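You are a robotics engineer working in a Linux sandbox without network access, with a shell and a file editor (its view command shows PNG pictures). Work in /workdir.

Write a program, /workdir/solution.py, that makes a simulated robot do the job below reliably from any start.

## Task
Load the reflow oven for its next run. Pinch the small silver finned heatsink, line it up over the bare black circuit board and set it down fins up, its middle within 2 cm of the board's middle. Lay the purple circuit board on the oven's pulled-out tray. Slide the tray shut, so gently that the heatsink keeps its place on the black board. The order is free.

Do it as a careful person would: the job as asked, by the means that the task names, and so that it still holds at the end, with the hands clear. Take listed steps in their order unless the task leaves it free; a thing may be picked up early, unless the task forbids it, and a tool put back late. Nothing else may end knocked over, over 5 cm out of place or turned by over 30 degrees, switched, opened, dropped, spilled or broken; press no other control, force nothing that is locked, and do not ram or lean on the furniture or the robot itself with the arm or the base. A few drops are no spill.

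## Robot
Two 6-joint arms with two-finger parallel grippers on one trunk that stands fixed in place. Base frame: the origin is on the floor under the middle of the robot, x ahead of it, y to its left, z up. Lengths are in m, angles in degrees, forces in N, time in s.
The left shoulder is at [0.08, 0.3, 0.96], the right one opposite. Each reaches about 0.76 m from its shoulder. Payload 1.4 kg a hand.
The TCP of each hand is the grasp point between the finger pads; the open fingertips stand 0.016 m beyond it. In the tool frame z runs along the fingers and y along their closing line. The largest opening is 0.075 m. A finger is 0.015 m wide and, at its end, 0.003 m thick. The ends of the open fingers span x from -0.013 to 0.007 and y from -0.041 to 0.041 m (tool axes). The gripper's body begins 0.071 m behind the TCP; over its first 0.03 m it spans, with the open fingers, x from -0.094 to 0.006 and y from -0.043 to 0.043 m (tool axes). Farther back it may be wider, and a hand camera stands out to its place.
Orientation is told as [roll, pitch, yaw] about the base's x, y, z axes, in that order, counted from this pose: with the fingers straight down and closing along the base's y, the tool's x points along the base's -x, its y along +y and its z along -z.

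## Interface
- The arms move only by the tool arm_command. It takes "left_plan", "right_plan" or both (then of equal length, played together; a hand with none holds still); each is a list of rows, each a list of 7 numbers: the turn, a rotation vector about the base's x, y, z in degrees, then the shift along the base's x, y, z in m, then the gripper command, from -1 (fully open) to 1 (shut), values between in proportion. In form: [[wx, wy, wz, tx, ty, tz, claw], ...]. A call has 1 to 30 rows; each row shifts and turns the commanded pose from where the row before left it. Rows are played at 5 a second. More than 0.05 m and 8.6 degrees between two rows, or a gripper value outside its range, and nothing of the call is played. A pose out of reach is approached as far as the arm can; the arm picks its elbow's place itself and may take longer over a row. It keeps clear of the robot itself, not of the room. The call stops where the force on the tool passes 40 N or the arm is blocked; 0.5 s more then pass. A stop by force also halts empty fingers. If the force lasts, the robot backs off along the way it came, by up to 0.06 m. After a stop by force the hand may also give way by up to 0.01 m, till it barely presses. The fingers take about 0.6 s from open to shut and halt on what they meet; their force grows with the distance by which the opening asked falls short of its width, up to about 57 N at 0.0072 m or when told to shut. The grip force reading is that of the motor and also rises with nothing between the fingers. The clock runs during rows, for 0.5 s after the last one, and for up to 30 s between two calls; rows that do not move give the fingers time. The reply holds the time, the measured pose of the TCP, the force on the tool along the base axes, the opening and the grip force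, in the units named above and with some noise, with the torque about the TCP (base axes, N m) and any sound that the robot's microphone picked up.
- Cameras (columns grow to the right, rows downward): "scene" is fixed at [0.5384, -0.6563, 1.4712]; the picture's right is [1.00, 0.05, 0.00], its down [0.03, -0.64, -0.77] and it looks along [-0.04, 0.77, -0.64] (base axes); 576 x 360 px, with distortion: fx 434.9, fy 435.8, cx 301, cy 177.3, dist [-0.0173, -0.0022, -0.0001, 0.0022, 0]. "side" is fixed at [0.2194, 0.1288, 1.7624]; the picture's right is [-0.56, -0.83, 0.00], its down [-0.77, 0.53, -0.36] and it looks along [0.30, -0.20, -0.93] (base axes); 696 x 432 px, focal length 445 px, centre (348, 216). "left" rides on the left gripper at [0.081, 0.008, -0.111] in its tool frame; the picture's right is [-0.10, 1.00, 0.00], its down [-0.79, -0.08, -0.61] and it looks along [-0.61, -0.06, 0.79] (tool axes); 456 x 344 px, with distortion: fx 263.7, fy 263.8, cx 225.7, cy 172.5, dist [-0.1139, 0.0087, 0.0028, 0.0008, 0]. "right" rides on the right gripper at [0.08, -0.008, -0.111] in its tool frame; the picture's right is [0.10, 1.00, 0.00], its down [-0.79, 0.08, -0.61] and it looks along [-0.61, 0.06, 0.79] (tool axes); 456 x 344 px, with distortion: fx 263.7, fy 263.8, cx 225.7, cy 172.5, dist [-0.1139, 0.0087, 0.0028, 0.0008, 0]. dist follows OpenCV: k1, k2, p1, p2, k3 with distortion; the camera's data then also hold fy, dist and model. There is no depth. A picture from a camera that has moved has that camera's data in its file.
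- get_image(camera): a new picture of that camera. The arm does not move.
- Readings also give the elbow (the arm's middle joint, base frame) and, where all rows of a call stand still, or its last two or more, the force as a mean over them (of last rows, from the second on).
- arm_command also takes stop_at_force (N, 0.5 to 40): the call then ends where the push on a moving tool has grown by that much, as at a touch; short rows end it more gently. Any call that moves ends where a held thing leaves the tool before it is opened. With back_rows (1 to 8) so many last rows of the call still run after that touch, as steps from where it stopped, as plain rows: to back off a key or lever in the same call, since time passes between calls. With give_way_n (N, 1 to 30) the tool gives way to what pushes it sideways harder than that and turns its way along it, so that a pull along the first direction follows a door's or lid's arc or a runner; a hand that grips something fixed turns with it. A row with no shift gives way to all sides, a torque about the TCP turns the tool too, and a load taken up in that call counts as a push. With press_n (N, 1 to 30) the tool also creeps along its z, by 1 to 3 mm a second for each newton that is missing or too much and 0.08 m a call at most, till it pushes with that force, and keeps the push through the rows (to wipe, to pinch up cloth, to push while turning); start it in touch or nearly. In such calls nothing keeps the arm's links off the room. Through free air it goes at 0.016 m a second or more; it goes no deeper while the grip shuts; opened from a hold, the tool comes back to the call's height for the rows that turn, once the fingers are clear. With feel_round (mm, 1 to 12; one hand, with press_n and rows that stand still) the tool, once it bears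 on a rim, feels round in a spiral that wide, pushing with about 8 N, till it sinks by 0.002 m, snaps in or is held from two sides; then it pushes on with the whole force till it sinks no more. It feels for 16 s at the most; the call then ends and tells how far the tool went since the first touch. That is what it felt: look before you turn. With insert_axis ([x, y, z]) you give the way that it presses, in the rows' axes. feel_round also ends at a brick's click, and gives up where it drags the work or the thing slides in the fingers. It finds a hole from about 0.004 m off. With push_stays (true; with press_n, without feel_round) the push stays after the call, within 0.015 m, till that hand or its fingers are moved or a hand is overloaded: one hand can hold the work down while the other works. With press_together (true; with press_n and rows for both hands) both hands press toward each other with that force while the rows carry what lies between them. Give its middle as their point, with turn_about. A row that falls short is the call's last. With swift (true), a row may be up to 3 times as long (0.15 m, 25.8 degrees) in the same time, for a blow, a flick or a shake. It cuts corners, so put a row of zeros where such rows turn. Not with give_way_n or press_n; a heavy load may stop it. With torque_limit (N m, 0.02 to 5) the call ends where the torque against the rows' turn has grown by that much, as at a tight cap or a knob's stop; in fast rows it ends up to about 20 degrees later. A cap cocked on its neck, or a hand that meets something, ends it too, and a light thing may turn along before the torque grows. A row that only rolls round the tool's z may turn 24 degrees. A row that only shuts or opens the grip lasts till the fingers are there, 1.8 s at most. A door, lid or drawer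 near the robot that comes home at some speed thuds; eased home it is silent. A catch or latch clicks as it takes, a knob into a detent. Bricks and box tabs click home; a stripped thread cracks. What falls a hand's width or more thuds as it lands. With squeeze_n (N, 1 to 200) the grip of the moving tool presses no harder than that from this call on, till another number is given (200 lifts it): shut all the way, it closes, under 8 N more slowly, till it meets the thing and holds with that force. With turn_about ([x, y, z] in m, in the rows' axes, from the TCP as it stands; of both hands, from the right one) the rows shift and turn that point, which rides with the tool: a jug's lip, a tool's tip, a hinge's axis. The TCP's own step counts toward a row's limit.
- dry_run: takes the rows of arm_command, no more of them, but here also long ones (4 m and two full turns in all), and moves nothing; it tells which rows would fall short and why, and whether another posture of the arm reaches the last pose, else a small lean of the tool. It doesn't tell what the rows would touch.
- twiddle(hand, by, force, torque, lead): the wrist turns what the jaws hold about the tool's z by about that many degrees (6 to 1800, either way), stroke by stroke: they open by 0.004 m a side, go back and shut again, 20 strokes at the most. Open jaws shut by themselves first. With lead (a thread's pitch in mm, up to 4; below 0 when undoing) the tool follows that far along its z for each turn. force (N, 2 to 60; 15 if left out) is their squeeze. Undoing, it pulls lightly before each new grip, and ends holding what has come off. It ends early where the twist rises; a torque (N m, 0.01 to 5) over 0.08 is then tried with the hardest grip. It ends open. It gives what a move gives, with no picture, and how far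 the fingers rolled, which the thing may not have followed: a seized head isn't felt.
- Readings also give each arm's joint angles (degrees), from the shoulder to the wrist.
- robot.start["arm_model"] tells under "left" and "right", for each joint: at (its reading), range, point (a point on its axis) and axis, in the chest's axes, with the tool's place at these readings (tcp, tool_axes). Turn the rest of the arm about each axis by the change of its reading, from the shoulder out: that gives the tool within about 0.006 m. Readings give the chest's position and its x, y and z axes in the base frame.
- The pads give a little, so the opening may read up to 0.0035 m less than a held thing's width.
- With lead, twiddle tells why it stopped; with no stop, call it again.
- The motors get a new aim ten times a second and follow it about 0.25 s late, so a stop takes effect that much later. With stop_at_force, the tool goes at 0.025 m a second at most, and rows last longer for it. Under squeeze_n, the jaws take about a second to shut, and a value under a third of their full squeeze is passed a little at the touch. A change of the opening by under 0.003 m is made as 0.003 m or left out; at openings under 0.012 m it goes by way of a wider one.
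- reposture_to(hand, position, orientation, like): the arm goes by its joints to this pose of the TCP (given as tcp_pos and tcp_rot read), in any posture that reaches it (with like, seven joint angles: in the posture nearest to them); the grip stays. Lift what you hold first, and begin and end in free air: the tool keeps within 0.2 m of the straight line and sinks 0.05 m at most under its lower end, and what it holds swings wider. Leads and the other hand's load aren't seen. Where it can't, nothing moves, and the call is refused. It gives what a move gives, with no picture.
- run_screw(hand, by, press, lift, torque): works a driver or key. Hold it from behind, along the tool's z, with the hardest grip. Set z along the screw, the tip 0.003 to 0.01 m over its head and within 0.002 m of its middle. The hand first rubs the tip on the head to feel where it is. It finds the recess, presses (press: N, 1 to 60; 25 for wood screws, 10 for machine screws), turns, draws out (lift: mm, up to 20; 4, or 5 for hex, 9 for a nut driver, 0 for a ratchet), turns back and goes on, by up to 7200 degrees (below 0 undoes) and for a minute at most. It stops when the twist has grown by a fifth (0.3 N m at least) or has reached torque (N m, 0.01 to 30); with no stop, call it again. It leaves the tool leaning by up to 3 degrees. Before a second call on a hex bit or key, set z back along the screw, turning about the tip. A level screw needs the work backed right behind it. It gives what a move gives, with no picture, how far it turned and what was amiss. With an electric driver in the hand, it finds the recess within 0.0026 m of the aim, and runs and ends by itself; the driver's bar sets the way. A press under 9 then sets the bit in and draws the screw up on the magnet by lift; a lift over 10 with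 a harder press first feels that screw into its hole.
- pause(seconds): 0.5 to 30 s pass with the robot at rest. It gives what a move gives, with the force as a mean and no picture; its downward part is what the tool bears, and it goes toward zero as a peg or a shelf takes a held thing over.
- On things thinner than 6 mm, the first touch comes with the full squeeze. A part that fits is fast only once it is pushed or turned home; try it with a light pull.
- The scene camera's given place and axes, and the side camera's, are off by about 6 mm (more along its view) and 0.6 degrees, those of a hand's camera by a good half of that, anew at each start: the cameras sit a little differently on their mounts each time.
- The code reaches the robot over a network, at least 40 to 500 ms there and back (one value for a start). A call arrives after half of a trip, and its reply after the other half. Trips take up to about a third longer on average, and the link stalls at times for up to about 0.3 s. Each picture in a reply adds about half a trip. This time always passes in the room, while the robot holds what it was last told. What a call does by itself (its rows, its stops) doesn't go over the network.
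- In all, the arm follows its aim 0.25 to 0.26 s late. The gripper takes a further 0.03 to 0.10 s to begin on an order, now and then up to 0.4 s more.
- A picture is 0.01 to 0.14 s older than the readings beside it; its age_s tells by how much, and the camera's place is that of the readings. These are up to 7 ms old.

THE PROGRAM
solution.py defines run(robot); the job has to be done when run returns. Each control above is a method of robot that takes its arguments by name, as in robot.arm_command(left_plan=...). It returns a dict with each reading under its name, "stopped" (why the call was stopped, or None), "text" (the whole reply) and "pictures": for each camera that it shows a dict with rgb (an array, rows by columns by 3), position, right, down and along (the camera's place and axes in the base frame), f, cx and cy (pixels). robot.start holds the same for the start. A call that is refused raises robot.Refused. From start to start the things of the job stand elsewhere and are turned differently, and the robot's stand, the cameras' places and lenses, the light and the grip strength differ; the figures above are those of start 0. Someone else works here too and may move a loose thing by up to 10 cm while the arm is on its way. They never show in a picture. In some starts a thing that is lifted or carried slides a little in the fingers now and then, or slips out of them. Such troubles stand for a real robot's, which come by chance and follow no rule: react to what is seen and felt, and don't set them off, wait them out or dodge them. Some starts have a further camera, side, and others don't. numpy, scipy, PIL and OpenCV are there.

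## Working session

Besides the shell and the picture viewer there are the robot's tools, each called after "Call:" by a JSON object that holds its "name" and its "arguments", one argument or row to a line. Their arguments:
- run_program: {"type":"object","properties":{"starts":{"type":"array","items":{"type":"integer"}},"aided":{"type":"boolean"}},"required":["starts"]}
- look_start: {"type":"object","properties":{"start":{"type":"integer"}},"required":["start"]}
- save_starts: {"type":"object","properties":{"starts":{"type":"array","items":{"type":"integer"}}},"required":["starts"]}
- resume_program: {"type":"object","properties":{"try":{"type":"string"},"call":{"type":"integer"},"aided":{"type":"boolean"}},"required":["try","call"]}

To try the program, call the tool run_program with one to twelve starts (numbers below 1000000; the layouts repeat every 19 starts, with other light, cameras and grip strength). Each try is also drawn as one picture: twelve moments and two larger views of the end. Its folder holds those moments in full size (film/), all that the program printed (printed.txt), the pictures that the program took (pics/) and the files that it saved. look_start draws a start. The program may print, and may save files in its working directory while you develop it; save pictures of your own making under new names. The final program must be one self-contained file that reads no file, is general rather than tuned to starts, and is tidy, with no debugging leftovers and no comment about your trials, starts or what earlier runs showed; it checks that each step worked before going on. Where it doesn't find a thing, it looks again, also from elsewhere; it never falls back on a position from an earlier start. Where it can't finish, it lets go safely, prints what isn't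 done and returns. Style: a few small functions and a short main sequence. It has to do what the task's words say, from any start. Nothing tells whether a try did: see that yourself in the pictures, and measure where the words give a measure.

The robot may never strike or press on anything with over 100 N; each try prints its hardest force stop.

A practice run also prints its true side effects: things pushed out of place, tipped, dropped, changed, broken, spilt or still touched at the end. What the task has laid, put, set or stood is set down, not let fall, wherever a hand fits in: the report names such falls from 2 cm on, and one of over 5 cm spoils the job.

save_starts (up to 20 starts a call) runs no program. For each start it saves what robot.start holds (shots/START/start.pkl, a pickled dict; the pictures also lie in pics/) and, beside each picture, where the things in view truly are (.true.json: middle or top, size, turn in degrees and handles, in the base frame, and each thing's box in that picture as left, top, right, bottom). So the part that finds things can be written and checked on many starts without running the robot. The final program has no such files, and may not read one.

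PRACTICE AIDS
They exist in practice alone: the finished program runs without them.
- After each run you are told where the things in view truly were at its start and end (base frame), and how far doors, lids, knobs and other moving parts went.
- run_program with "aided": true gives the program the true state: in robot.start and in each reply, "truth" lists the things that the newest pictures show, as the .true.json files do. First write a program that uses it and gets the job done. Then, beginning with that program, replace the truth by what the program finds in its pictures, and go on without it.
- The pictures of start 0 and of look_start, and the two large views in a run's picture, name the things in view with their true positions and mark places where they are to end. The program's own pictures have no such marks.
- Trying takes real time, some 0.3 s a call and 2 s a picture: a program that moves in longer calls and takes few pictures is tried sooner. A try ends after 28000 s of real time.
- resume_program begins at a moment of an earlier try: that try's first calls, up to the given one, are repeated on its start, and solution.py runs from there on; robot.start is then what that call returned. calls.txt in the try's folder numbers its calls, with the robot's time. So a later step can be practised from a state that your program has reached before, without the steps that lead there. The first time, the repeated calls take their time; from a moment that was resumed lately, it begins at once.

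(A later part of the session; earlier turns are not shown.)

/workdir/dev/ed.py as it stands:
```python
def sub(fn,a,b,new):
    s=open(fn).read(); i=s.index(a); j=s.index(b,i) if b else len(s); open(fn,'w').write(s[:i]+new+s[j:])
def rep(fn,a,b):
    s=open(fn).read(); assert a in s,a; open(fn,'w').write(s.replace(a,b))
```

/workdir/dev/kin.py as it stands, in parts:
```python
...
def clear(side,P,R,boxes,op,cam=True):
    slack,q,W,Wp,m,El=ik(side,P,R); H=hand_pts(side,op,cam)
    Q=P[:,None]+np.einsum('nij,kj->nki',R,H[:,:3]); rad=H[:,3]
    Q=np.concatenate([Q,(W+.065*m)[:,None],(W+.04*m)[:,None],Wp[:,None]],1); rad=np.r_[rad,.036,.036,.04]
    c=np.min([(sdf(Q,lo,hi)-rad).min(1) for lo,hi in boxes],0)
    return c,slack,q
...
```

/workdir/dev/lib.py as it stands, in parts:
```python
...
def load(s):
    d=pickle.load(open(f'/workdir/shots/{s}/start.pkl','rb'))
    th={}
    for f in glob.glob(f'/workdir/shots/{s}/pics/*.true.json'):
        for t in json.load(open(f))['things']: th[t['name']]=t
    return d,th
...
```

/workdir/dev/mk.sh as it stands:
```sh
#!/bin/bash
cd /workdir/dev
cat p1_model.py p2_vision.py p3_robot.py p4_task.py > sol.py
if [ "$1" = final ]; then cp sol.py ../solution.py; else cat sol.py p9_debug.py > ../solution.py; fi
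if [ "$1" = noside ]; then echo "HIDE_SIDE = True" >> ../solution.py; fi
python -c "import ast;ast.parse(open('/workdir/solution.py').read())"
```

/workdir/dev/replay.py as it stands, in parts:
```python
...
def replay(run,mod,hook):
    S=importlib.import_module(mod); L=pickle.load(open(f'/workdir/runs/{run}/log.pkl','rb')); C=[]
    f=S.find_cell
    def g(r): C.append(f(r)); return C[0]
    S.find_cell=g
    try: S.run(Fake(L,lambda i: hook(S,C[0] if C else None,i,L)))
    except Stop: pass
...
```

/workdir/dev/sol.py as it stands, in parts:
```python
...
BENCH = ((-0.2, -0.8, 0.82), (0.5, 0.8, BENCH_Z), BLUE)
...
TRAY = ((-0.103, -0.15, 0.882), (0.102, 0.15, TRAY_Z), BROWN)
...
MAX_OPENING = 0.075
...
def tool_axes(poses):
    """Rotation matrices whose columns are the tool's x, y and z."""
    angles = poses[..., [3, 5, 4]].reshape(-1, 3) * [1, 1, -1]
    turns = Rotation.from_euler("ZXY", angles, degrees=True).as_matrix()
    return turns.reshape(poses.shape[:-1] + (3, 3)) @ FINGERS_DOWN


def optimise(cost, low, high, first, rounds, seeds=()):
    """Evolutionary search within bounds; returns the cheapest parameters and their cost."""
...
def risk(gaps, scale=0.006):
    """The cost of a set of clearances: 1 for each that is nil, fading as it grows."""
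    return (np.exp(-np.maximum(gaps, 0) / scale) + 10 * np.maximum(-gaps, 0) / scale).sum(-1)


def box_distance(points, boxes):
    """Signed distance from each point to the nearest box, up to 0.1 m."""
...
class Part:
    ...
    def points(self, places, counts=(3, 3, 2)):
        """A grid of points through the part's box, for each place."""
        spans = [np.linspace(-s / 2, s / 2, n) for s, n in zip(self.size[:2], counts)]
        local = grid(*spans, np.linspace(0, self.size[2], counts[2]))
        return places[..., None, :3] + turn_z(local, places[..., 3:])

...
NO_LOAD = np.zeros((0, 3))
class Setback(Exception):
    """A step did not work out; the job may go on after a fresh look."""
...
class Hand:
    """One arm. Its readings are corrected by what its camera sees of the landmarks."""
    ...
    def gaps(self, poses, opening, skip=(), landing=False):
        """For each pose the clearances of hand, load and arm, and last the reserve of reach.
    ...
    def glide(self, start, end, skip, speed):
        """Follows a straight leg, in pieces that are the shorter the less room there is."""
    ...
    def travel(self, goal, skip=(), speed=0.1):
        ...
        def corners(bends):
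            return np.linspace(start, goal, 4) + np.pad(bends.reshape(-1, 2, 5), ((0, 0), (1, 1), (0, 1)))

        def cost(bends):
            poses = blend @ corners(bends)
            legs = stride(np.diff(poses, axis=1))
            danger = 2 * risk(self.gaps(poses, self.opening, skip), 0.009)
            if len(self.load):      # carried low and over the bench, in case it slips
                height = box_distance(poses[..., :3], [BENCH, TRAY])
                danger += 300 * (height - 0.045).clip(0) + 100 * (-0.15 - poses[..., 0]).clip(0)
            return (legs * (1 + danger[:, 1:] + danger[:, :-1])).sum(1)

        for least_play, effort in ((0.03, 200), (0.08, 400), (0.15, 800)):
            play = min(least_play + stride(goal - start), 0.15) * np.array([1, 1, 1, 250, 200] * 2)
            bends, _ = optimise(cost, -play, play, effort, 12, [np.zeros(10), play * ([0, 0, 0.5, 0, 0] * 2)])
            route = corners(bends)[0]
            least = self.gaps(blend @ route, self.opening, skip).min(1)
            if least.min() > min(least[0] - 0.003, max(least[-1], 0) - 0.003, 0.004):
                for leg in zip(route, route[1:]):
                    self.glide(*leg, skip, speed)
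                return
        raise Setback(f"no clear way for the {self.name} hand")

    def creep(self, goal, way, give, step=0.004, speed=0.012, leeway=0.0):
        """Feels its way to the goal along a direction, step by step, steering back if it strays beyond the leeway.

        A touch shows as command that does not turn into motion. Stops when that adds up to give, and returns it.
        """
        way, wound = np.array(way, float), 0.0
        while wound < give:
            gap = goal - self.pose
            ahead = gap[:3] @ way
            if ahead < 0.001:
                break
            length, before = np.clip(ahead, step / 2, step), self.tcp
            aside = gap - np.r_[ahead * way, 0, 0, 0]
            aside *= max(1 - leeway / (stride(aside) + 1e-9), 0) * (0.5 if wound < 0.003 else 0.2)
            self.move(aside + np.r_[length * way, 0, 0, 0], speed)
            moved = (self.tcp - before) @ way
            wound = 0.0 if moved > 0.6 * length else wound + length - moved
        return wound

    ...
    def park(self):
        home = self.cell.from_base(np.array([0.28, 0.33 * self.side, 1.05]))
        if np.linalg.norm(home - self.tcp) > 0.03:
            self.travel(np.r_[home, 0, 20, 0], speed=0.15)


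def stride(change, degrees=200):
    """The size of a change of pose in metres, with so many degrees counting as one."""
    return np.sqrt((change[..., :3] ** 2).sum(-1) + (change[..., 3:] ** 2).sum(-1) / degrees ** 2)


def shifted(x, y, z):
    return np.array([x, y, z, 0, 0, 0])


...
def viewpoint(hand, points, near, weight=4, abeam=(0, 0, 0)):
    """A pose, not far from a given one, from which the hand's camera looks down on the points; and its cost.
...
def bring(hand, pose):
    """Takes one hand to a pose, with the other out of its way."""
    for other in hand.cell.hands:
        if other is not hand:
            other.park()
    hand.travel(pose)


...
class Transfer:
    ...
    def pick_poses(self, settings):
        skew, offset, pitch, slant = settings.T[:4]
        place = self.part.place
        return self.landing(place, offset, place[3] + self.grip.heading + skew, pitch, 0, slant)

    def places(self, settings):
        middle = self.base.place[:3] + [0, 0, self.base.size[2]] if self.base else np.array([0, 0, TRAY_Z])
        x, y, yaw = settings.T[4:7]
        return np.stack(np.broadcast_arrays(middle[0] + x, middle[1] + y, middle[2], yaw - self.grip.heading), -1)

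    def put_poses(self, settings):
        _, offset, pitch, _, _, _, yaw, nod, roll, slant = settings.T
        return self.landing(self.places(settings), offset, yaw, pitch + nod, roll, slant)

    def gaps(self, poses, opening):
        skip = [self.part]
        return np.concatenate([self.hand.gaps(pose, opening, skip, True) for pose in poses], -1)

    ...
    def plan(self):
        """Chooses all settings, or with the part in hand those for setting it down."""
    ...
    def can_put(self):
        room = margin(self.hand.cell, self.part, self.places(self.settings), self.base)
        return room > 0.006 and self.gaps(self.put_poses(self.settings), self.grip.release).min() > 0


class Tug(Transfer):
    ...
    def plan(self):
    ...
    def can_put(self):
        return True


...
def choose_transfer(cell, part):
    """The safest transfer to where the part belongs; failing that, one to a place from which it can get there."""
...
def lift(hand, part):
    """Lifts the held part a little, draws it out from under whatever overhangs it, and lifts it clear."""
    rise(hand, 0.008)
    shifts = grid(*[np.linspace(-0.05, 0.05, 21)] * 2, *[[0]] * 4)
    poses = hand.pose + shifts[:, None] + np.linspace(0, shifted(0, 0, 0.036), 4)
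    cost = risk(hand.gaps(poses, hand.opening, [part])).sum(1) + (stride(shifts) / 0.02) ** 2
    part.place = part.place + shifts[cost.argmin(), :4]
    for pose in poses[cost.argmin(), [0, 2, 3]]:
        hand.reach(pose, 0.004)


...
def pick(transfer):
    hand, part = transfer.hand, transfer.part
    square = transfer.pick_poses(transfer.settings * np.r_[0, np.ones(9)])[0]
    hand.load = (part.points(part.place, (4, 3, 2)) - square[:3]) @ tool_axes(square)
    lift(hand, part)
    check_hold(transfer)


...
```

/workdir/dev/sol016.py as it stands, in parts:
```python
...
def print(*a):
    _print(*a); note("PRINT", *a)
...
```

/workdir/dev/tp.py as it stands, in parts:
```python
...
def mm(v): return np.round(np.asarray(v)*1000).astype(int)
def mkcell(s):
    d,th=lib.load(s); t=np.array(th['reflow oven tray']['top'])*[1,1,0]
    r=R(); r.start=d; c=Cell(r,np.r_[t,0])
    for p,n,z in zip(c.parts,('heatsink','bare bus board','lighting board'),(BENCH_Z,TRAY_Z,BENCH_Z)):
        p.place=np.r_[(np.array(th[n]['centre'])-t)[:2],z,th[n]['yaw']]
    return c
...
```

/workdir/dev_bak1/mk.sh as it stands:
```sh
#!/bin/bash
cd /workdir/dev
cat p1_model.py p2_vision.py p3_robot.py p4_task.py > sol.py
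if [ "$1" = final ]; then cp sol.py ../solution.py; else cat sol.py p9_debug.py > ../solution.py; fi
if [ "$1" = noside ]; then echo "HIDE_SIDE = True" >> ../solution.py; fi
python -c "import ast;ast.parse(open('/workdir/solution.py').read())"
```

```bash
cd /workdir/dev && ls ../runs | tail -20; cat replay.py; grep -n -v "reg True" ../runs/016_37/notes.txt | sed -n 1,200p | grep -n -B12 -A6 "no clear way" | cut -c1-200 | head -90
```

```text
012_start38
012_start40
012_start41
012_start43
012_start45
012_start51
012_start53
012_start55
012_start69
012_start87
013_start13
013_start18
013_start2
013_start4
014_start8
015_start8
016_start13
016_start21
016_start37
016_start4
import lib, sys, pickle, glob, importlib, numpy as np
np.set_printoptions(suppress=True,linewidth=200,precision=3)
class Stop(BaseException): pass
class Fake:
    class Refused(Exception): pass
    def __init__(s,L,hook): s.log=L['log']; s.i=1; s.start=s.log[0][2]; s.hook=hook
    def __getattr__(s,n):
        def call(**kw):
            s.hook(s.i)       # state after call number s.i
            m,k,r=s.log[s.i]; assert m==n,(s.i,m,n); s.i+=1; return r
        return call
def replay(run,mod,hook):
    S=importlib.import_module(mod); L=pickle.load(open(f'/workdir/runs/{run}/log.pkl','rb')); C=[]
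    f=S.find_cell
    def g(r): C.append(f(r)); return C[0]
    S.find_cell=g
    try: S.run(Fake(L,lambda i: hook(S,C[0] if C else None,i,L)))
    except Stop: pass
def nearest(S,cell,hand,skip=()):
    g=hand.gaps(hand.pose,hand.opening,skip)[:-1]; balls=S.hand_balls(hand.side,hand.opening)
    out=[]
    for k in np.argsort(g)[:3]:
        if k<len(balls): out.append(f'{g[k]*1000:.0f} ball{np.round(balls[k]*1000).astype(int)}@{np.round((hand.tcp+hand.axes@balls[k,:3])*1000).astype(int)}')
        else: out.append(f'{g[k]*1000:.0f} #{k-len(g)}')
    return ' | '.join(out)
if __name__=='__main__':
    run,mod,h=sys.argv[1:4]; R=[tuple(map(int,a.split('-'))) for a in sys.argv[4:]]
    def hook(S,cell,i,L):
        if any(a<=i<=b for a,b in R):
            hand=cell.hands[h=='r']; skip=[p for p in cell.parts if len(hand.load) and p is not cell.black]
            print(i,np.round(hand.pose*[1000,1000,1000,1,1,1]).astype(int),np.round(L['log'][i-1][2].get(hand.name+'_contact_force',[0,0,0])).astype(int),nearest(S,cell,hand,skip))
        if i>R[-1][1]: raise Stop
    replay(run,mod,hook)grep: ../runs/016_37/notes.txt: No such file or directory
```

```bash
cd /workdir/dev && grep -v "reg True" ../runs/016_21/notes.txt | grep -B10 -A4 "no clear way" | cut -c1-200 | head -60; diff <(sed -n '/def travel/,/def creep/p' sol012.py) <(sed -n '/def travel/,/def creep/p' sol016.py)
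```

```text
14c14,15
<                 danger += 20 * (poses[..., 2] - BENCH_Z).clip(0) + 100 * (-0.15 - poses[..., 0]).clip(0)
---
>                 height = box_distance(poses[..., :3], [BENCH, TRAY])
>                 danger += 300 * (height - 0.045).clip(0) + 100 * (-0.15 - poses[..., 0]).clip(0)
22c23
<             if least.min() > min(least[0] - 0.003, least[-1] - 0.003, 0.004):
---
>             if least.min() > min(least[0] - 0.003, max(least[-1], 0) - 0.003, 0.004):grep: ../runs/016_21/notes.txt: No such file or directory
```

```bash
cd /workdir/dev && grep -v "reg True" ../runs/016_start37/notes.txt | grep -B12 -A6 "no clear way" | cut -c1-200 | head -70; echo ======; grep -v "reg True" ../runs/016_start21/notes.txt | grep -B10 -A4 "no clear way" | cut -c1-200 | head -40
```

```text
[69] travel right [-314 -325 1050][ 0 20  0] off [-4 -1 -4][ 0 -1  0] least 25
[72] travel left [-221  121  941][-59  30   0] off [-2  1 -3][ 0 -1 -1] least 42
[73]   measure purpl True q0.92 dep38 d23 moved [ 0  0 -1] [-0.5 -0.6] [-168  102  850][109] true [-170  102  857][109]
[74] opening left 32 -> 32
[76] travel left [-202  129  910][-66  44   0] off [ 1 -1  6][0 1 1] least 36
[77]   measure purpl True q0.87 dep27 d19 moved [ 0  0 -1] [-0.2  0.2] [-168  101  850][109] true [-170  102  857][109]
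[82] creep left (0, 0, -1) off [-1  3 -2][0 0 0] wound 0
[84] creep left (0, 0, -1) off [1 0 1][0 0 0] wound 0
[84] lower left [-192  100  870][-66  44   0] off [1 0 0][0 0 0]
[85] opening left 0 -> 10
[88] creep left (0, 0, 1) off [-1  1  3][ 0 -1  0] wound 0
[92] lift [-213  111  915][-65  44   0] [-188  111  850][109] true [-195  113  902][115]
[92] PRINT Looking again: no clear way for the left hand.
[95] travel left [-222  139  910][-66  44   0] off [ 1 -8 -1][0 0 0] least 23
[101] creep left (0, 0, -1) off [-2  2 -1][ 0  0 -1] wound 0
[106] creep left (0, 0, -1) off [ 4 -1 13][0 1 1] wound 7
[107] lower left [-212  110  870][-66  44   0] off [ 4 -2 -2][0 1 1]
[108] opening left 30 -> 30
[111] creep left (0, 0, 1) off [-2  1  3][ 0 -1  0] wound 0
--
[127] travel right [-314 -325 1050][ 0 20  0] off [-4 -1 -4][ 0 -1  0] least 45
[130] travel left [-229  132  937][-61  30   0] off [0 1 1][0 0 0] least 48
[131]   measure purpl True q0.88 dep41 d23 moved [-1  1  1] [-0.8 -0.2] [-186  112  850][114] true [-188  112  857][115]
[132] opening left 32 -> 32
[135] travel left [-211  112  911][-66  38   0] off [ 0 -1 -1][0 0 0] least 29
[136]   measure purpl True q0.74 dep35 d17 moved [-1  1  1] [-0.6  0.2] [-185  112  850][114] true [-188  112  857][115]
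[145] creep left (0, 0, -1) off [0 0 0][0 0 0] wound 0
[147] creep left (0, 0, -1) off [ 0  0 -1][0 0 0] wound 0
[147] lower left [-209  110  871][-66  38   0] off [ 0  0 -2][0 0 0]
[148] opening left 0 -> 10
[151] creep left (0, 0, 1) off [-4  1  2][ 0 -1 -1] wound 0
[155] lift [-227  117  913][-66  37   0] [-200  117  850][114] true [-208  116  901][115]
[155] PRINT Looking again: no clear way for the left hand.
[155] travel left [-225  116  911][-66  38   0] off [-2  0  2][ 0 -1  0] least 20
[163] creep left (0, 0, -1) off [ 0  0 -1][0 0 0] wound 0
[167] creep left (0, 0, -1) off [ 1  0 11][0 0 0] wound 9
[168] lower left [-224  115  871][-66  38   0] off [ 1  0 -3][0 0 0]
[169] !! heard thud
[169] opening left 30 -> 30
======
[267] travel right [ -34 -226  913][60 46  0] off [-2  0 -4][0 0 1] least 27
[268]   measure heats False q0.59 [ -15 -189  850][64] true [ -15 -189  861][65]
[278] creep right (0, 0, -1) off [ 1  0 -1][0 0 0] wound 0
[279] creep right (0, 0, -1) off [ 0 -1  0][0 0 0] wound 0
[279] lower right [ -23 -204  873][60 46  0] off [ 0 -1 -1][0 0 0]
[280] opening right 0 -> 40
[284] creep right (0, 0, 1) off [-2 -1  0][ 0 -1  1] wound 0
[287] lift [ -26 -216  915][60 45  1] [ -15 -199  850][64] true [ -20 -196  904][62]
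[308] travel right [-27 -29 985][36 42  0] off [-1  0  0][0 0 0] least 10
[309]   measure black True q0.97 dep32 d24 moved [ 6  0 -8] [-0.3  2.2] [ 17  27 886][119] true [ 19  25 887][119]
[309] PRINT Looking again: no clear way for the right hand.
[332] travel right [ -34 -236  913][60 46  0] off [3 0 2][ 0  0 -1] least 8
[340] creep right (0, 0, -1) off [ 1  0 -2][0 0 0] wound 0
[344] creep right (0, 0, -1) off [ 2  1 12][0 0 0] wound 7
[345] lower right [ -23 -214  873][60 46  0] off [ 1  1 -3][0 0 0]
```

```bash
cd /workdir/dev && cat > r1.py <<'E'
from replay import *
import sol016 as S
_t=S.Hand.travel
def travel(self,goal,skip=(),speed=0.1):
    try: return _t(self,goal,skip,speed)
    except S.Setback as e:
        f=lambda p: np.round(p*[1000,1000,1000,1,1,1]).astype(int)
        print('start',f(self.pose),'goal',f(goal))
        for nm,p in (('start',self.pose),('goal',goal)):
            g=self.gaps(p,self.opening,skip); print(nm,g.min(),g.argmin()-len(g),g[-1])
        tb=e.__traceback__.tb_next.tb_frame.f_locals
        print(f(tb['route'])); print(np.round(tb['least']*1000).astype(int)); g=self.gaps(tb['blend']@tb['route'],self.opening,skip); print(g.argmin(1)-g.shape[1], len(self.load))
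        raise Stop
S.Hand.travel=travel
replay(sys.argv[1],'sol016',lambda *a:None)
E
diff sol016.py sol.py | head; tail -5 sol016.py; python r1.py 016_start37
```

```text
1318,1422d1317
< 
< 
< # ---------------------------------------------------------------- development only
< import pickle, time, traceback
< np.set_printoptions(suppress=True, linewidth=200, precision=3)
< LOG, NOTES, T = [], [], {}
< def note(*a):
<     NOTES.append(f"[{len(LOG)}] " + " ".join(str(x) for x in a))
< def mm(v): return np.round(np.asarray(v) * 1000).astype(int)
    t = min(tugs, key=lambda t: t.cost); part.place = old; t.shift = delta
    hand.set_opening(t.grip.opening); hand.travel(t.pick_poses(t.settings)[1]); hand.look()
    pinch(t); draw_out(t); recover(cell, None); hand.look(); part.place = old
    note("PRELUDE DONE", part.name, ps(old), "wanted", ps(old + delta[:4]), tru(part.name))
    return _load_tray(cell)
start [-213  111  915  -65   44    0] goal [ -5  95 946 -54  44   1]
start 0.014152693562209606 -26 0.026354353718404798
goal 0.024542508093141763 -1 0.024542508093141763
 in carry
    hand.travel(pose, [transfer.part], 0.07)
    ~~~~~~~~~~~^^^^^^^^^^^^^^^^^^^^^^^^^^^^^
  File "/workdir/dev/r1.py", line 12, in travel
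    print(f(tb['route'])); print(np.round(tb['least']*1000).astype(int)); g=self.gaps(tb['blend']@tb['route'],self.opening,skip); print(g.argmin(1)-g.shape[1], len(self.load))
            ~~^^^^^^^^^
KeyError: "local variable ''route'' is not defined"

calls 92 cpu 26
```

```bash
cd /workdir/dev && cat mc3.py mc.py lib.py | cut -c1-220; ls ../shots | wc -l
```

```text
import lib, sys, pickle,time
from sol import *
from tp import mkcell, mm
from multiprocessing import Pool
def one(a):
    s,k,pl,ex,_=a; c=mkcell(s); p=(c.purple,c.heatsink)[k]
    if k: c.purple.place=None
    p.place=pl; head=f"{s}{'ph'[k]}{mm(pl[:2])}{pl[3]:.0f} e{mm(ex)}"
    try: t=choose_transfer(c,p)
    except Setback: return head+" -"
    S=t.settings
    return head+f" {type(t).__name__[:2]} h{t.grip.heading} sk{S[0]:.0f} o{S[1]*1e3:.0f} p{S[2]:.0f} g{mm(t.gaps(t.pick_poses(S),t.grip.opening).min())}"
if __name__=='__main__':
    R=pickle.load(open('mc.pkl','rb')); bad=sorted([r for r in R if r[4]<0.002 and r[3]>0.01],key=lambda r:(r[1],r[3]))
    bad.append((13,0,np.array([-.041,.128,.85,-58]),.032,0)); bad+=[(18,1,np.array([-.04,-.114,.888,50]),0,0)]
    with Pool(2) as P: print(" | ".join(P.map(one,bad)))
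import lib, sys, pickle
from sol import *
from tp import mkcell, mm
from multiprocessing import Pool
def cases(n):
    rng=np.random.default_rng(1); out=[]; cells={s:mkcell(s) for s in range(19)}
    while len(out)<n:
        s=int(rng.integers(19)); c=cells[s]; k=int(rng.integers(2)); p=(c.purple,c.heatsink)[k]
        for _ in range(20):
            a,d=rng.uniform(0,2*np.pi),rng.uniform(.03,.1); pl=p.place+[d*np.cos(a),d*np.sin(a),0,0]
            pts=p.points(np.linspace(p.place,pl,5),(7,5,2))+[0,0,.0005]
            if box_distance(pts,LANDMARKS[:3]+KEEP_OUT+[PANEL]).min()>0.002 and pts[...,0].min()>-0.2:
                out.append((s,k,pl)); break
    return out
def one(a):
    s,k,pl=a; c=mkcell(s); p=(c.purple,c.heatsink)[k]
    if k: c.purple.place=None
    p.place=pl; ex=abs(p.points(pl)[:,1]).max()-.15
    hands=c.hands if abs(pl[1])<.16 else [c.hands[int(pl[1]<0)]]
    best=-1
    for h in hands:
        for g in p.grips:
            t=Transfer(h,p,g,None)
            S,_=optimise(t.pick_cost,[-15,0,0,0],[15,1.5*g.play,58,1],200,8)
            best=max(best,t.gaps(t.pick_poses(S),g.opening).min())
    return s,k,pl,ex,best
if __name__=='__main__':
    C=cases(500)
    with Pool(2) as P: R=P.map(one,C)
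    pickle.dump(R,open('mc.pkl','wb'))
    bad=[r for r in R if r[4]<0.002]
    print(len(bad),len(R))
    for s,k,pl,ex,b in sorted(bad,key=lambda r:(r[1],r[3])): print(s,'ph'[k],mm(pl[:2]),round(pl[3]),'exposed',mm(ex),'gap',mm(b))
import pickle, json, glob, numpy as np, cv2
from PIL import Image, ImageDraw
def load(s):
    d=pickle.load(open(f'/workdir/shots/{s}/start.pkl','rb'))
    th={}
    for f in glob.glob(f'/workdir/shots/{s}/pics/*.true.json'):
        for t in json.load(open(f))['things']: th[t['name']]=t
    return d,th
def proj(p,P):
    P=np.asarray(P,float); R=np.array([p['right'],p['down'],p['along']]); q=(P-np.array(p['position']))@R.T
    x=q[...,0]/q[...,2]; y=q[...,1]/q[...,2]
    k1,k2,p1,p2,k3=p.get('dist',[0]*5); r2=x*x+y*y; g=1+r2*(k1+r2*(k2+r2*k3))
    xd=x*g+2*p1*x*y+p2*(r2+2*x*x); yd=y*g+p1*(r2+2*y*y)+2*p2*x*y
    return np.stack([p['cx']+p['f']*xd,p['cy']+p.get('fy',p['f'])*yd],-1)
def ray(p,uv):
    K=np.array([[p['f'],0,p['cx']],[0,p.get('fy',p['f']),p['cy']],[0,0,1]])
    n=cv2.undistortPoints(np.array(uv,float).reshape(-1,1,2),K,np.array(p.get('dist',[0.]*5),float)).reshape(-1,2)
    R=np.array([p['right'],p['down'],p['along']]); d=np.c_[n,np.ones(len(n))]@R
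    return d/np.linalg.norm(d,axis=1,keepdims=True)
def onz(p,uv,z):
    d=ray(p,uv); o=np.array(p['position']); return o+d*((z-o[2])/d[:,2:3])
def rect(p,c,z,half=(0.06,0.06),res=0.0005,yaw=0):
    a=np.arange(-half[0],half[0],res); b=np.arange(-half[1],half[1],res)
    A,B=np.meshgrid(a,-b); cs,sn=np.cos(np.radians(yaw)),np.sin(np.radians(yaw))
    P=np.stack([c[0]+A*cs-B*sn,c[1]+A*sn+B*cs,np.full_like(A,z)],-1)
    uv=proj(p,P).astype(np.float32)
    return cv2.remap(p['rgb'],uv[...,0],uv[...,1],cv2.INTER_CUBIC)
def tile(ims,cols):
    h=max(i.shape[0] for i in ims); w=max(i.shape[1] for i in ims); rows=(len(ims)+cols-1)//cols
    M=np.zeros((rows*h,cols*w,3),np.uint8)
    for k,i in enumerate(ims):
        if i.ndim==2: i=np.dstack([i]*3)
        M[(k//cols)*h:(k//cols)*h+i.shape[0],(k%cols)*w:(k%cols)*w+i.shape[1]]=i
    return M
def save(n,im): Image.fromarray(im).save('/workdir/view/'+n+'.png')
def label(im,t):
    im=np.ascontiguousarray(im); cv2.putText(im,str(t),(3,14),0,0.5,(255,0,0),1,cv2.LINE_AA); return im
def box_edges(lo,hi):
    c=np.array([[x,y,z] for x in (lo[0],hi[0]) for y in (lo[1],hi[1]) for z in (lo[2],hi[2])])
    return [(c[i],c[j]) for i in range(8) for j in range(i) if bin(i^j).count('1')==1]
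def draw_edges(im,p,edges,sc=1,col=(255,0,0),off=(0,0)):
    for a,b in edges:
        uv=(proj(p,np.linspace(a,b,8))+0.5-np.array(off))*sc-0.5
        cv2.polylines(im,[np.round(uv*16).astype(np.int32)],False,col,1,cv2.LINE_AA,4)
from scipy.spatial.transform import Rotation as Rot
R0=np.diag([-1.,1,-1])
def toolR(rpy): return Rot.from_euler('xyz',rpy,degrees=True).as_matrix()@R0
20
```

```bash
cd /workdir/dev && python - <<'E'
from ed import *
sub('p3_robot.py','        def cost(bends):\n            poses = blend','    def creep(','''        def cost(bends):
            poses = blend @ corners(bends)
            gaps = self.gaps(poses, self.opening, skip)
            danger = 2 * risk(gaps, 0.009)
            if len(self.load):      # carried low and over the bench, in case it slips
                height = box_distance(poses[..., :3], [BENCH, TRAY])
                danger += care * (height - 0.045).clip(0) + 100 * (-0.15 - poses[..., 0]).clip(0)
            length = (stride(np.diff(poses, axis=1)) * (1 + danger[:, 1:] + danger[:, :-1])).sum(1)
            return length + 500 * (enough + 0.003 - gaps.min((1, 2))).clip(0)

        at_start, at_goal = self.gaps(np.array([start, goal]), self.opening, skip).min(1)
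        enough = min(at_start - 0.003, max(at_goal, 0) - 0.003, 0.004)
        for least_play, effort, care in ((0.03, 200, 150), (0.08, 400, 50), (0.15, 800, 0)):
            play = min(least_play + stride(goal - start), 0.15) * np.array([1, 1, 1, 250, 200] * 2)
            bends, _ = optimise(cost, -play, play, effort, 12, [np.zeros(10), play * ([0, 0, 0.5, 0, 0] * 2)])
            route = corners(bends)[0]
            if self.gaps(blend @ route, self.opening, skip).min() > enough:
                for leg in zip(route, route[1:]):
                    self.glide(*leg, skip, speed)
                return
        raise Setback(f"no clear way for the {self.name} hand")

''')
rep('p4_task.py','''    cost = risk(hand.gaps(poses, hand.opening, [part])).sum(1) + (stride(shifts) / 0.02) ** 2
''','''    over_edge = np.maximum(BENCH[0][0] + 0.03 - part.place[0] - shifts[:, 0], 0)
    cost = risk(hand.gaps(poses, hand.opening, [part])).sum(1) + (stride(shifts) / 0.02) ** 2 + 300 * over_edge
''')
E
./mk.sh
cat > dry.py <<'E'
# the job with an ideal robot and perfect knowledge: checks planning only
import lib, sys, time, pickle
import sol
from sol import *
from tp import mkcell, mm
from multiprocessing import Pool
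ST=[]
def setpose(h,p): h.tcp,h.axes=np.array(p[:3],float),tool_axes(np.array(p,float))
def reach(h,p,*a,**k):
    path=np.linspace(h.pose,p,30); ST.append((h.gaps(path,h.opening,SK[0])[:,:-1].min(), path[:,2].max() if len(h.load) else 0)); setpose(h,p)
SK=[()]
Hand.reach=reach
Hand.glide=lambda h,s,e,skip,speed:(SK.__setitem__(0,skip),reach(h,e))
def seto(h,o,**k): h.opening=o; h.claw=1-2*o/MAX_OPENING
Hand.set_opening=seto
sol.rise=lambda h,z: setpose(h,h.pose+shifted(0,0,z))
_opt=sol.optimise; N=[0]
def opt(cost,low,high,first,*a,**k):
    if len(low)==10 and first in (400,800) and a[0]==12: N[0]+=1
    return _opt(cost,low,high,first,*a,**k)
sol.optimise=opt
def job(c,p):
    t=choose_transfer(c,p); h=t.hand; ST.clear(); N[0]=0
    bring(h,viewpoint(h,p.points(p.place),t.pick_poses(t.settings)[1])[0]); seto(h,t.grip.opening)
    pose,above=t.pick_poses(t.settings); h.travel(above); setpose(h,pose); seto(h,t.grip.width)
    if isinstance(t,Tug):
        p.place=p.place+t.shift[:4]; setpose(h,above+t.shift); seto(h,.075); h.park(); return 'tug '+job(c,p)
    p0=p.place; SK[0]=[p]; n=len(ST); pick(t); del ST[n:]; sh=mm(p.place[:2]-p0[:2])
    if t.base: h.travel(viewpoint(h,c.black.points(c.black.place),t.put_poses(t.settings)[1])[0],[p])
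    assert t.plan().can_put()
    h.travel(t.put_poses(t.settings)[1],[p]); h.load=NO_LOAD; p.place=t.places(t.settings); seto(h,.075); h.park()
    S=np.array(ST); s=f"{p.name[:4]} {h.name[0]} sh{sh} g{mm(S[:,0].min())} z{mm(S[:,1].max())} r{N[0]}"
    return s+(' > '+job(c,p) if p.base and not t.base else '')
def one(s):
    c=mkcell(s); out=[]; t0=time.process_time()
    for h in c.hands: h.park()
    for p in (c.purple,c.heatsink):
        try: out.append(job(c,p))
        except (Setback,AssertionError) as e:
            out.append(f'FAIL {e}')
            for h in c.hands: h.load=NO_LOAD
    return f"{s} "+' | '.join(out)+f' cpu{time.process_time()-t0:.0f}'
if __name__=='__main__':
    with Pool(2) as P: print("\n".join(P.map(one,list(map(int,sys.argv[1:])) or range(19))))
E
time python dry.py
```

```text
0 purp l sh[-5 15] g10 z945 r0 | heat r sh[  5 -10] g4 z978 r0 cpu6
1 purp l sh[0 5] g11 z946 r0 | heat r sh[0 0] g12 z966 r0 cpu6
2 purp l sh[0 0] g10 z947 r0 | heat r sh[  0 -15] g7 z984 r0 cpu6
3 purp l sh[-5  0] g15 z946 r0 | heat r sh[0 0] g11 z981 r0 cpu5
4 purp l sh[ 5 10] g5 z946 r0 | heat r sh[0 0] g15 z972 r0 cpu6
5 purp l sh[ 0 30] g7 z946 r0 | heat r sh[-10   0] g10 z979 r0 cpu6
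6 purp l sh[-10   5] g12 z947 r0 | heat r sh[0 0] g15 z981 r0 cpu5
7 purp l sh[-10  -5] g7 z947 r0 | heat r sh[0 0] g15 z977 r0 cpu6
8 purp l sh[  0 -10] g15 z947 r0 | heat r sh[ 0 -5] g17 z965 r0 cpu6
9 purp l sh[0 0] g11 z946 r0 | heat r sh[-5  0] g20 z952 r0 cpu5
10 purp l sh[0 0] g15 z947 r0 | heat r sh[0 0] g12 z976 r0 cpu6
11 purp l sh[  0 -10] g3 z945 r0 | heat r sh[0 0] g11 z966 r0 cpu6
12 purp l sh[ -5 -10] g15 z946 r0 | heat r sh[0 0] g13 z965 r0 cpu6
13 purp l sh[-5 25] g12 z947 r0 | heat r sh[0 0] g12 z976 r0 cpu6
14 purp l sh[-5  0] g7 z951 r0 | heat r sh[0 0] g20 z958 r0 cpu5
15 purp l sh[-5  5] g9 z947 r0 | heat r sh[0 0] g10 z988 r0 cpu7
16 purp l sh[ 5 10] g13 z947 r0 | heat r sh[0 0] g7 z969 r0 cpu6
17 purp l sh[ 0 10] g13 z946 r0 | heat r sh[0 0] g9 z969 r0 cpu5
18 purp l sh[ 0 20] g8 z947 r0 | heat r sh[ 0 -5] g13 z973 r0 cpu6
real	0m57.548s
user	1m46.654s
sys	0m2.379s
```

```bash
cd /workdir/dev && ./mk.sh final && cp sol.py sol017.py
```

```text
(no output)
```

Call:
{"name": "run_program", "arguments": {
  "starts": [113,114,119,125]
}}

```text
start 113: the program ran to its end; ended at 322 s after 226 calls; force stops 0; side effects: none; picture: runs/017_start113/film.png
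truly, at the start (base frame, m): heatsink middle [0.558, -0.192, 0.861], turned 97.0 degrees; bare bus board middle [0.582, -0.026, 0.887], turned -154.0 degrees; lighting board middle [0.42, 0.102, 0.857], turned 109.0 degrees; reflow oven tray top [0.59, 0.0, 0.886], turned -90.0 degrees; reflow oven drawer middle [0.545, 0.0, 0.899], slid to 0.2 (shut 0.0, open 0.2); stencil printer lid middle [0.603, 0.42, 0.884], turned to -0.0 degrees (shut 0.0, open 100.0); inspection microscope  switch middle [0.665, -0.312, 0.885], turned to -7.0 degrees (shut -7.0, open 7.0); stencil squeegee middle [0.619, 0.49, 0.913], slid to 0.0 (shut 0.0, open 0.14); inspection microscope save button middle [0.655, -0.44, 0.883], slid to -0.0 (shut 0.0, open 0.003); reflow oven power switch middle [0.684, -0.12, 1.022], turned to -7.0 degrees (shut -7.0, open 7.0); inspection microscope middle [0.75, -0.38, 1.015], turned -90.0 degrees; reflow oven start button middle [0.686, -0.05, 1.022], slid to -0.0 (shut 0.0, open 0.003); crimper lever middle [0.553, -0.65, 1.033], turned to -38.0 degrees (shut -38.0, open 2.0); microscope head middle [0.762, -0.38, 1.072], slid to 0.0 (shut 0.0, open 0.03)
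truly, at the end (base frame, m): reflow oven drawer middle [0.745, 0.0, 0.899], slid to 0.0 (shut 0.0, open 0.2); stencil printer lid middle [0.603, 0.42, 0.884], turned to -0.0 degrees (shut 0.0, open 100.0); stencil squeegee middle [0.619, 0.49, 0.913], slid to 0.0 (shut 0.0, open 0.14); inspection microscope  switch middle [0.665, -0.312, 0.885], turned to -7.0 degrees (shut -7.0, open 7.0); crimper lever middle [0.553, -0.65, 1.033], turned to -38.0 degrees (shut -38.0, open 2.0); inspection microscope save button middle [0.655, -0.44, 0.883], slid to -0.0 (shut 0.0, open 0.003)
truly, parts that move: reflow oven drawer slides from 0 (shut) to 200 (open) mm: 200 at the start, -0 to 200 on the way, 0 at the end; stencil printer lid turns from 0 (shut) to 100 (open) degrees: -0 at the start, -0 to -0 on the way, -0 at the end; inspection microscope  switch turns from -7 (shut) to 7 (open) degrees: -7 at the start, -7 to -7 on the way, -7 at the end; stencil squeegee slides from 0 (shut) to 140 (open) mm: 0 at the start, 0 to 0 on the way, 0 at the end; inspection microscope save button slides from 0 (shut) to 3 (open) mm: -0 at the start, -0 to -0 on the way, -0 at the end; reflow oven power switch turns from -7 (shut) to 7 (open) degrees: -7 at the start, -7 to -7 on the way, -7 at the end; reflow oven start button slides from 0 (shut) to 3 (open) mm: -0 at the start, -0 to -0 on the way, -0 at the end; crimper lever turns from -38 (shut) to 2 (open) degrees: -38 at the start, -38 to -38 on the way, -38 at the end
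Done: the tray is loaded and shut.

start 114: the program ran to its end; ended at 330 s after 233 calls; force stops 0; side effects: none; picture: runs/017_start114/film.png
truly, at the start (base frame, m): heatsink middle [0.617, -0.248, 0.861], turned 110.0 degrees; bare bus board middle [0.683, -0.096, 0.887], turned 153.0 degrees; lighting board middle [0.479, 0.145, 0.857], turned -171.0 degrees; reflow oven tray top [0.64, -0.05, 0.886], turned -90.0 degrees; reflow oven drawer middle [0.595, -0.05, 0.899], slid to 0.2 (shut 0.0, open 0.2); stencil printer lid middle [0.653, 0.37, 0.884], turned to -0.0 degrees (shut 0.0, open 100.0); stencil squeegee middle [0.669, 0.44, 0.913], slid to 0.0 (shut 0.0, open 0.14); inspection microscope  switch middle [0.715, -0.362, 0.885], turned to -7.0 degrees (shut -7.0, open 7.0); inspection microscope save button middle [0.705, -0.49, 0.883], slid to -0.0 (shut 0.0, open 0.003); reflow oven power switch middle [0.734, -0.17, 1.022], turned to -7.0 degrees (shut -7.0, open 7.0); reflow oven start button middle [0.736, -0.1, 1.022], slid to -0.0 (shut 0.0, open 0.003); inspection microscope middle [0.8, -0.43, 1.015], turned -90.0 degrees
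truly, at the end (base frame, m): reflow oven drawer middle [0.795, -0.05, 0.899], slid to 0.0 (shut 0.0, open 0.2); stencil printer lid middle [0.653, 0.37, 0.884], turned to -0.0 degrees (shut 0.0, open 100.0); stencil squeegee middle [0.669, 0.44, 0.913], slid to 0.0 (shut 0.0, open 0.14)
truly, parts that move: reflow oven drawer slides from 0 (shut) to 200 (open) mm: 200 at the start, -0 to 200 on the way, 0 at the end; stencil printer lid turns from 0 (shut) to 100 (open) degrees: -0 at the start, -0 to -0 on the way, -0 at the end; stencil squeegee slides from 0 (shut) to 140 (open) mm: 0 at the start, 0 to 0 on the way, 0 at the end; inspection microscope  switch turns from -7 (shut) to 7 (open) degrees: -7 at the start, -7 to -7 on the way, -7 at the end; inspection microscope save button slides from 0 (shut) to 3 (open) mm: -0 at the start, -0 to -0 on the way, -0 at the end; reflow oven power switch turns from -7 (shut) to 7 (open) degrees: -7 at the start, -7 to -7 on the way, -7 at the end; reflow oven start button slides from 0 (shut) to 3 (open) mm: -0 at the start, -0 to -0 on the way, -0 at the end; crimper lever turns from -38 (shut) to 2 (open) degrees: -38 at the start, -38 to -38 on the way, -38 at the end
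Done: the tray is loaded and shut.

start 119: the program ran to its end; ended at 367 s after 231 calls; force stops 0; side effects: none; picture: runs/017_start119/film.png
truly, at the start (base frame, m): heatsink middle [0.594, -0.4, 0.861], turned -85.0 degrees; bare bus board middle [0.633, -0.056, 0.887], turned 158.0 degrees; lighting board middle [0.568, 0.14, 0.857], turned -139.0 degrees; reflow oven tray top [0.59, -0.05, 0.886], turned -90.0 degrees; reflow oven drawer middle [0.545, -0.05, 0.899], slid to 0.2 (shut 0.0, open 0.2); stencil printer lid middle [0.603, 0.37, 0.884], turned to -0.0 degrees (shut 0.0, open 100.0); stencil squeegee middle [0.619, 0.44, 0.913], slid to 0.0 (shut 0.0, open 0.14); crimper lever middle [0.553, -0.7, 1.033], turned to -38.0 degrees (shut -38.0, open 2.0); inspection microscope save button middle [0.655, -0.49, 0.883], slid to -0.0 (shut 0.0, open 0.003); inspection microscope  switch middle [0.665, -0.362, 0.885], turned to -7.0 degrees (shut -7.0, open 7.0); encoder board middle [0.53, 0.71, 0.857], turned -90.0 degrees
truly, at the end (base frame, m): reflow oven drawer middle [0.745, -0.05, 0.899], slid to 0.0 (shut 0.0, open 0.2); stencil printer lid middle [0.603, 0.37, 0.884], turned to -0.0 degrees (shut 0.0, open 100.0); stencil squeegee middle [0.619, 0.44, 0.913], slid to 0.0 (shut 0.0, open 0.14); inspection microscope  switch middle [0.665, -0.362, 0.885], turned to -7.0 degrees (shut -7.0, open 7.0); reflow oven power switch middle [0.684, -0.17, 1.022], turned to -7.0 degrees (shut -7.0, open 7.0); inspection microscope save button middle [0.655, -0.49, 0.883], slid to -0.0 (shut 0.0, open 0.003)
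truly, parts that move: reflow oven drawer slides from 0 (shut) to 200 (open) mm: 200 at the start, -0 to 200 on the way, 0 at the end; stencil printer lid turns from 0 (shut) to 100 (open) degrees: -0 at the start, -0 to -0 on the way, -0 at the end; stencil squeegee slides from 0 (shut) to 140 (open) mm: 0 at the start, 0 to 0 on the way, 0 at the end; crimper lever turns from -38 (shut) to 2 (open) degrees: -38 at the start, -38 to -38 on the way, -38 at the end; inspection microscope save button slides from 0 (shut) to 3 (open) mm: -0 at the start, -0 to -0 on the way, -0 at the end; inspection microscope  switch turns from -7 (shut) to 7 (open) degrees: -7 at the start, -7 to -7 on the way, -7 at the end; reflow oven power switch turns from -7 (shut) to 7 (open) degrees: -7 at the start, -7 to -7 on the way, -7 at the end; reflow oven start button slides from 0 (shut) to 3 (open) mm: -0 at the start, -0 to -0 on the way, -0 at the end
Done: the tray is loaded and shut.

start 125: the program ran to its end; ended at 291 s after 217 calls; force stops 0; side effects: none; picture: runs/017_start125/film.png
truly, at the start (base frame, m): heatsink middle [0.549, -0.414, 0.861], turned 106.0 degrees; bare bus board middle [0.625, -0.15, 0.887], turned -168.0 degrees; lighting board middle [0.608, 0.201, 0.857], turned 154.0 degrees; reflow oven tray top [0.64, -0.05, 0.886], turned -90.0 degrees; reflow oven drawer middle [0.595, -0.05, 0.899], slid to 0.2 (shut 0.0, open 0.2); stencil printer lid middle [0.653, 0.37, 0.884], turned to -0.0 degrees (shut 0.0, open 100.0); stencil squeegee middle [0.669, 0.44, 0.913], slid to 0.0 (shut 0.0, open 0.14); inspection microscope save button middle [0.705, -0.49, 0.883], slid to -0.0 (shut 0.0, open 0.003)
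truly, at the end (base frame, m): reflow oven drawer middle [0.795, -0.05, 0.899], slid to 0.0 (shut 0.0, open 0.2); stencil printer lid middle [0.653, 0.37, 0.884], turned to -0.0 degrees (shut 0.0, open 100.0); stencil squeegee middle [0.669, 0.44, 0.913], slid to 0.0 (shut 0.0, open 0.14)
truly, parts that move: reflow oven drawer slides from 0 (shut) to 200 (open) mm: 200 at the start, -0 to 200 on the way, 0 at the end; stencil printer lid turns from 0 (shut) to 100 (open) degrees: -0 at the start, -0 to -0 on the way, -0 at the end; stencil squeegee slides from 0 (shut) to 140 (open) mm: 0 at the start, 0 to 0 on the way, 0 at the end; inspection microscope save button slides from 0 (shut) to 3 (open) mm: -0 at the start, -0 to -0 on the way, -0 at the end; inspection microscope  switch turns from -7 (shut) to 7 (open) degrees: -7 at the start, -7 to -7 on the way, -7 at the end; reflow oven start button slides from 0 (shut) to 3 (open) mm: -0 at the start, -0 to -0 on the way, -0 at the end; reflow oven power switch turns from -7 (shut) to 7 (open) degrees: -7 at the start, -7 to -7 on the way, -7 at the end; crimper lever turns from -38 (shut) to 2 (open) degrees: -38 at the start, -38 to -38 on the way, -38 at the end
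Done: the tray is loaded and shut.
```

View /workdir/runs/017_start113/film.png

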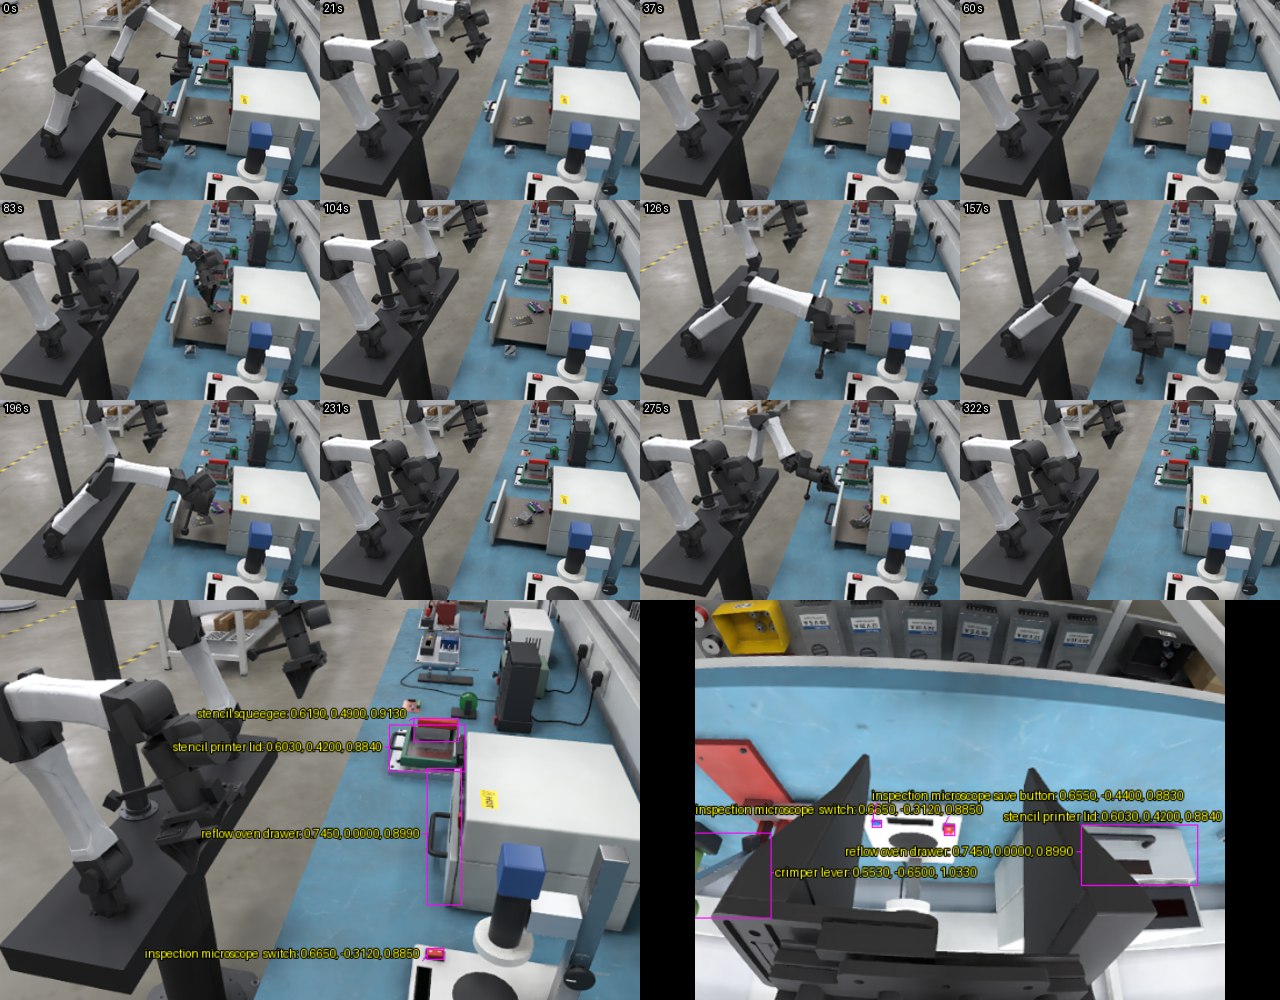

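```bash
ls /workdir/runs/017_start113 /workdir/runs/017_start113/pics /workdir/runs/017_start113/film | head -90 | tr '\n' ' '; cat /workdir/runs/017_start113/pics/$(ls /workdir/runs/017_start113/pics | grep json | tail -1) | head -c 600
```

```text
/workdir/runs/017_start113: calls.txt film film.png pics printed.txt solution.py  /workdir/runs/017_start113/film: 00_0s.png 01_21s.png 02_37s.png 03_60s.png 04_83s.png 05_104s.png 06_126s.png 07_157s.png 08_196s.png 09_231s.png 10_275s.png 11_322s.png  /workdir/runs/017_start113/pics: 000_left.json 000_left.png 000_right.json 000_right.png 000_scene.json 000_scene.png 000_side.json 000_side.png 013_left.json 013_left.png 014_right.json 014_right.png 015_scene.json 015_scene.png 016_side.json 016_side.png 022_left.json 022_left.png 027_left.json 027_left.png 068_left.json 068_left.png 094_left.json 094_left.png 095_right.json 095_right.png 096_scene.json 096_scene.png 097_side.json 097_side.png 102_right.json 102_right.png 108_right.json 108_right.png 117_right.json 117_right.png 124_right.json 124_right.png 160_right.json 160_right.png 166_right.json 166_right.png 201_left.json 201_left.png 202_right.json 202_right.png 203_scene.json 203_scene.png 204_side.json 204_side.png 208_left.json 208_left.png 213_left.json 213_left.png 259_left.json 259_left.png 260_right.json 260_right.png 261_scene.json 261_scene.png 262_side.json 262_side.png {"position": [0.3099, 0.0344, 1.79], "right": [-0.3101, -0.9507, 0.0], "down": [-0.9427, 0.3075, -0.1292], "along": [0.1229, -0.0401, -0.9916], "f": 461.9, "cx": 348.0, "cy": 216.0, "age_s": 0.126}
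```

```bash
cd /workdir/dev && cat > ev.py <<'E'
import glob,pickle,numpy as np,sys
n=0
for f in sorted(glob.glob('/workdir/runs/*/log.pkl')):
    try: L=pickle.load(open(f,'rb'))
    except Exception as e: continue
    log=L['log'] if isinstance(L,dict) and 'log' in L else None
    if not log or not log[0][2].get('truth'): continue
    n+=1
    T={}; tray=None; shut=0; grips=0
    for i,(m,kw,r) in enumerate(log):
        for t in r.get('truth') or []:
            if t['name']=='reflow oven tray' and tray is None: tray=np.array(t['top'])*[1,1,0]
        for t in r.get('truth') or []:
            if t['name'] in('heatsink','bare bus board','lighting board'):
                c=np.array(t['centre']); 
                if t['name'] in T:
                    c0,y0,i0=T[t['name']]
                    d=min(np.linalg.norm(np.array(log[j][2][h+'_tcp_pos'])-c0) for j in range(i0,i+1) for h in('left','right') if h+'_tcp_pos' in log[j][2])
                    if np.linalg.norm(c-c0)>0.015 and d>0.04 and abs(c[2]-c0[2])<0.004 and not (c[2]>0.88 and abs(c[1]-c0[1])<0.004):
                        print(f.split('/')[-2],i,t['name'][:5],np.round((c0-tray)*1000).astype(int),round(y0),'->',np.round((c-tray)*1000).astype(int)[:2],round(t['yaw']),'d',round(np.linalg.norm(c-c0)*1000),'hand',round(d*1000))
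                T[t['name']]=(c,t['yaw'],i)
print(n)
E
python ev.py
```

```text
Traceback (most recent call last):
  File "/workdir/dev/ev.py", line 18, in <module>
    d=min(np.linalg.norm(np.array(log[j][2][h+'_tcp_pos'])-c0) for j in range(i0,i+1) for h in('left','right') if h+'_tcp_pos' in log[j][2])
ValueError: min() iterable argument is empty
```

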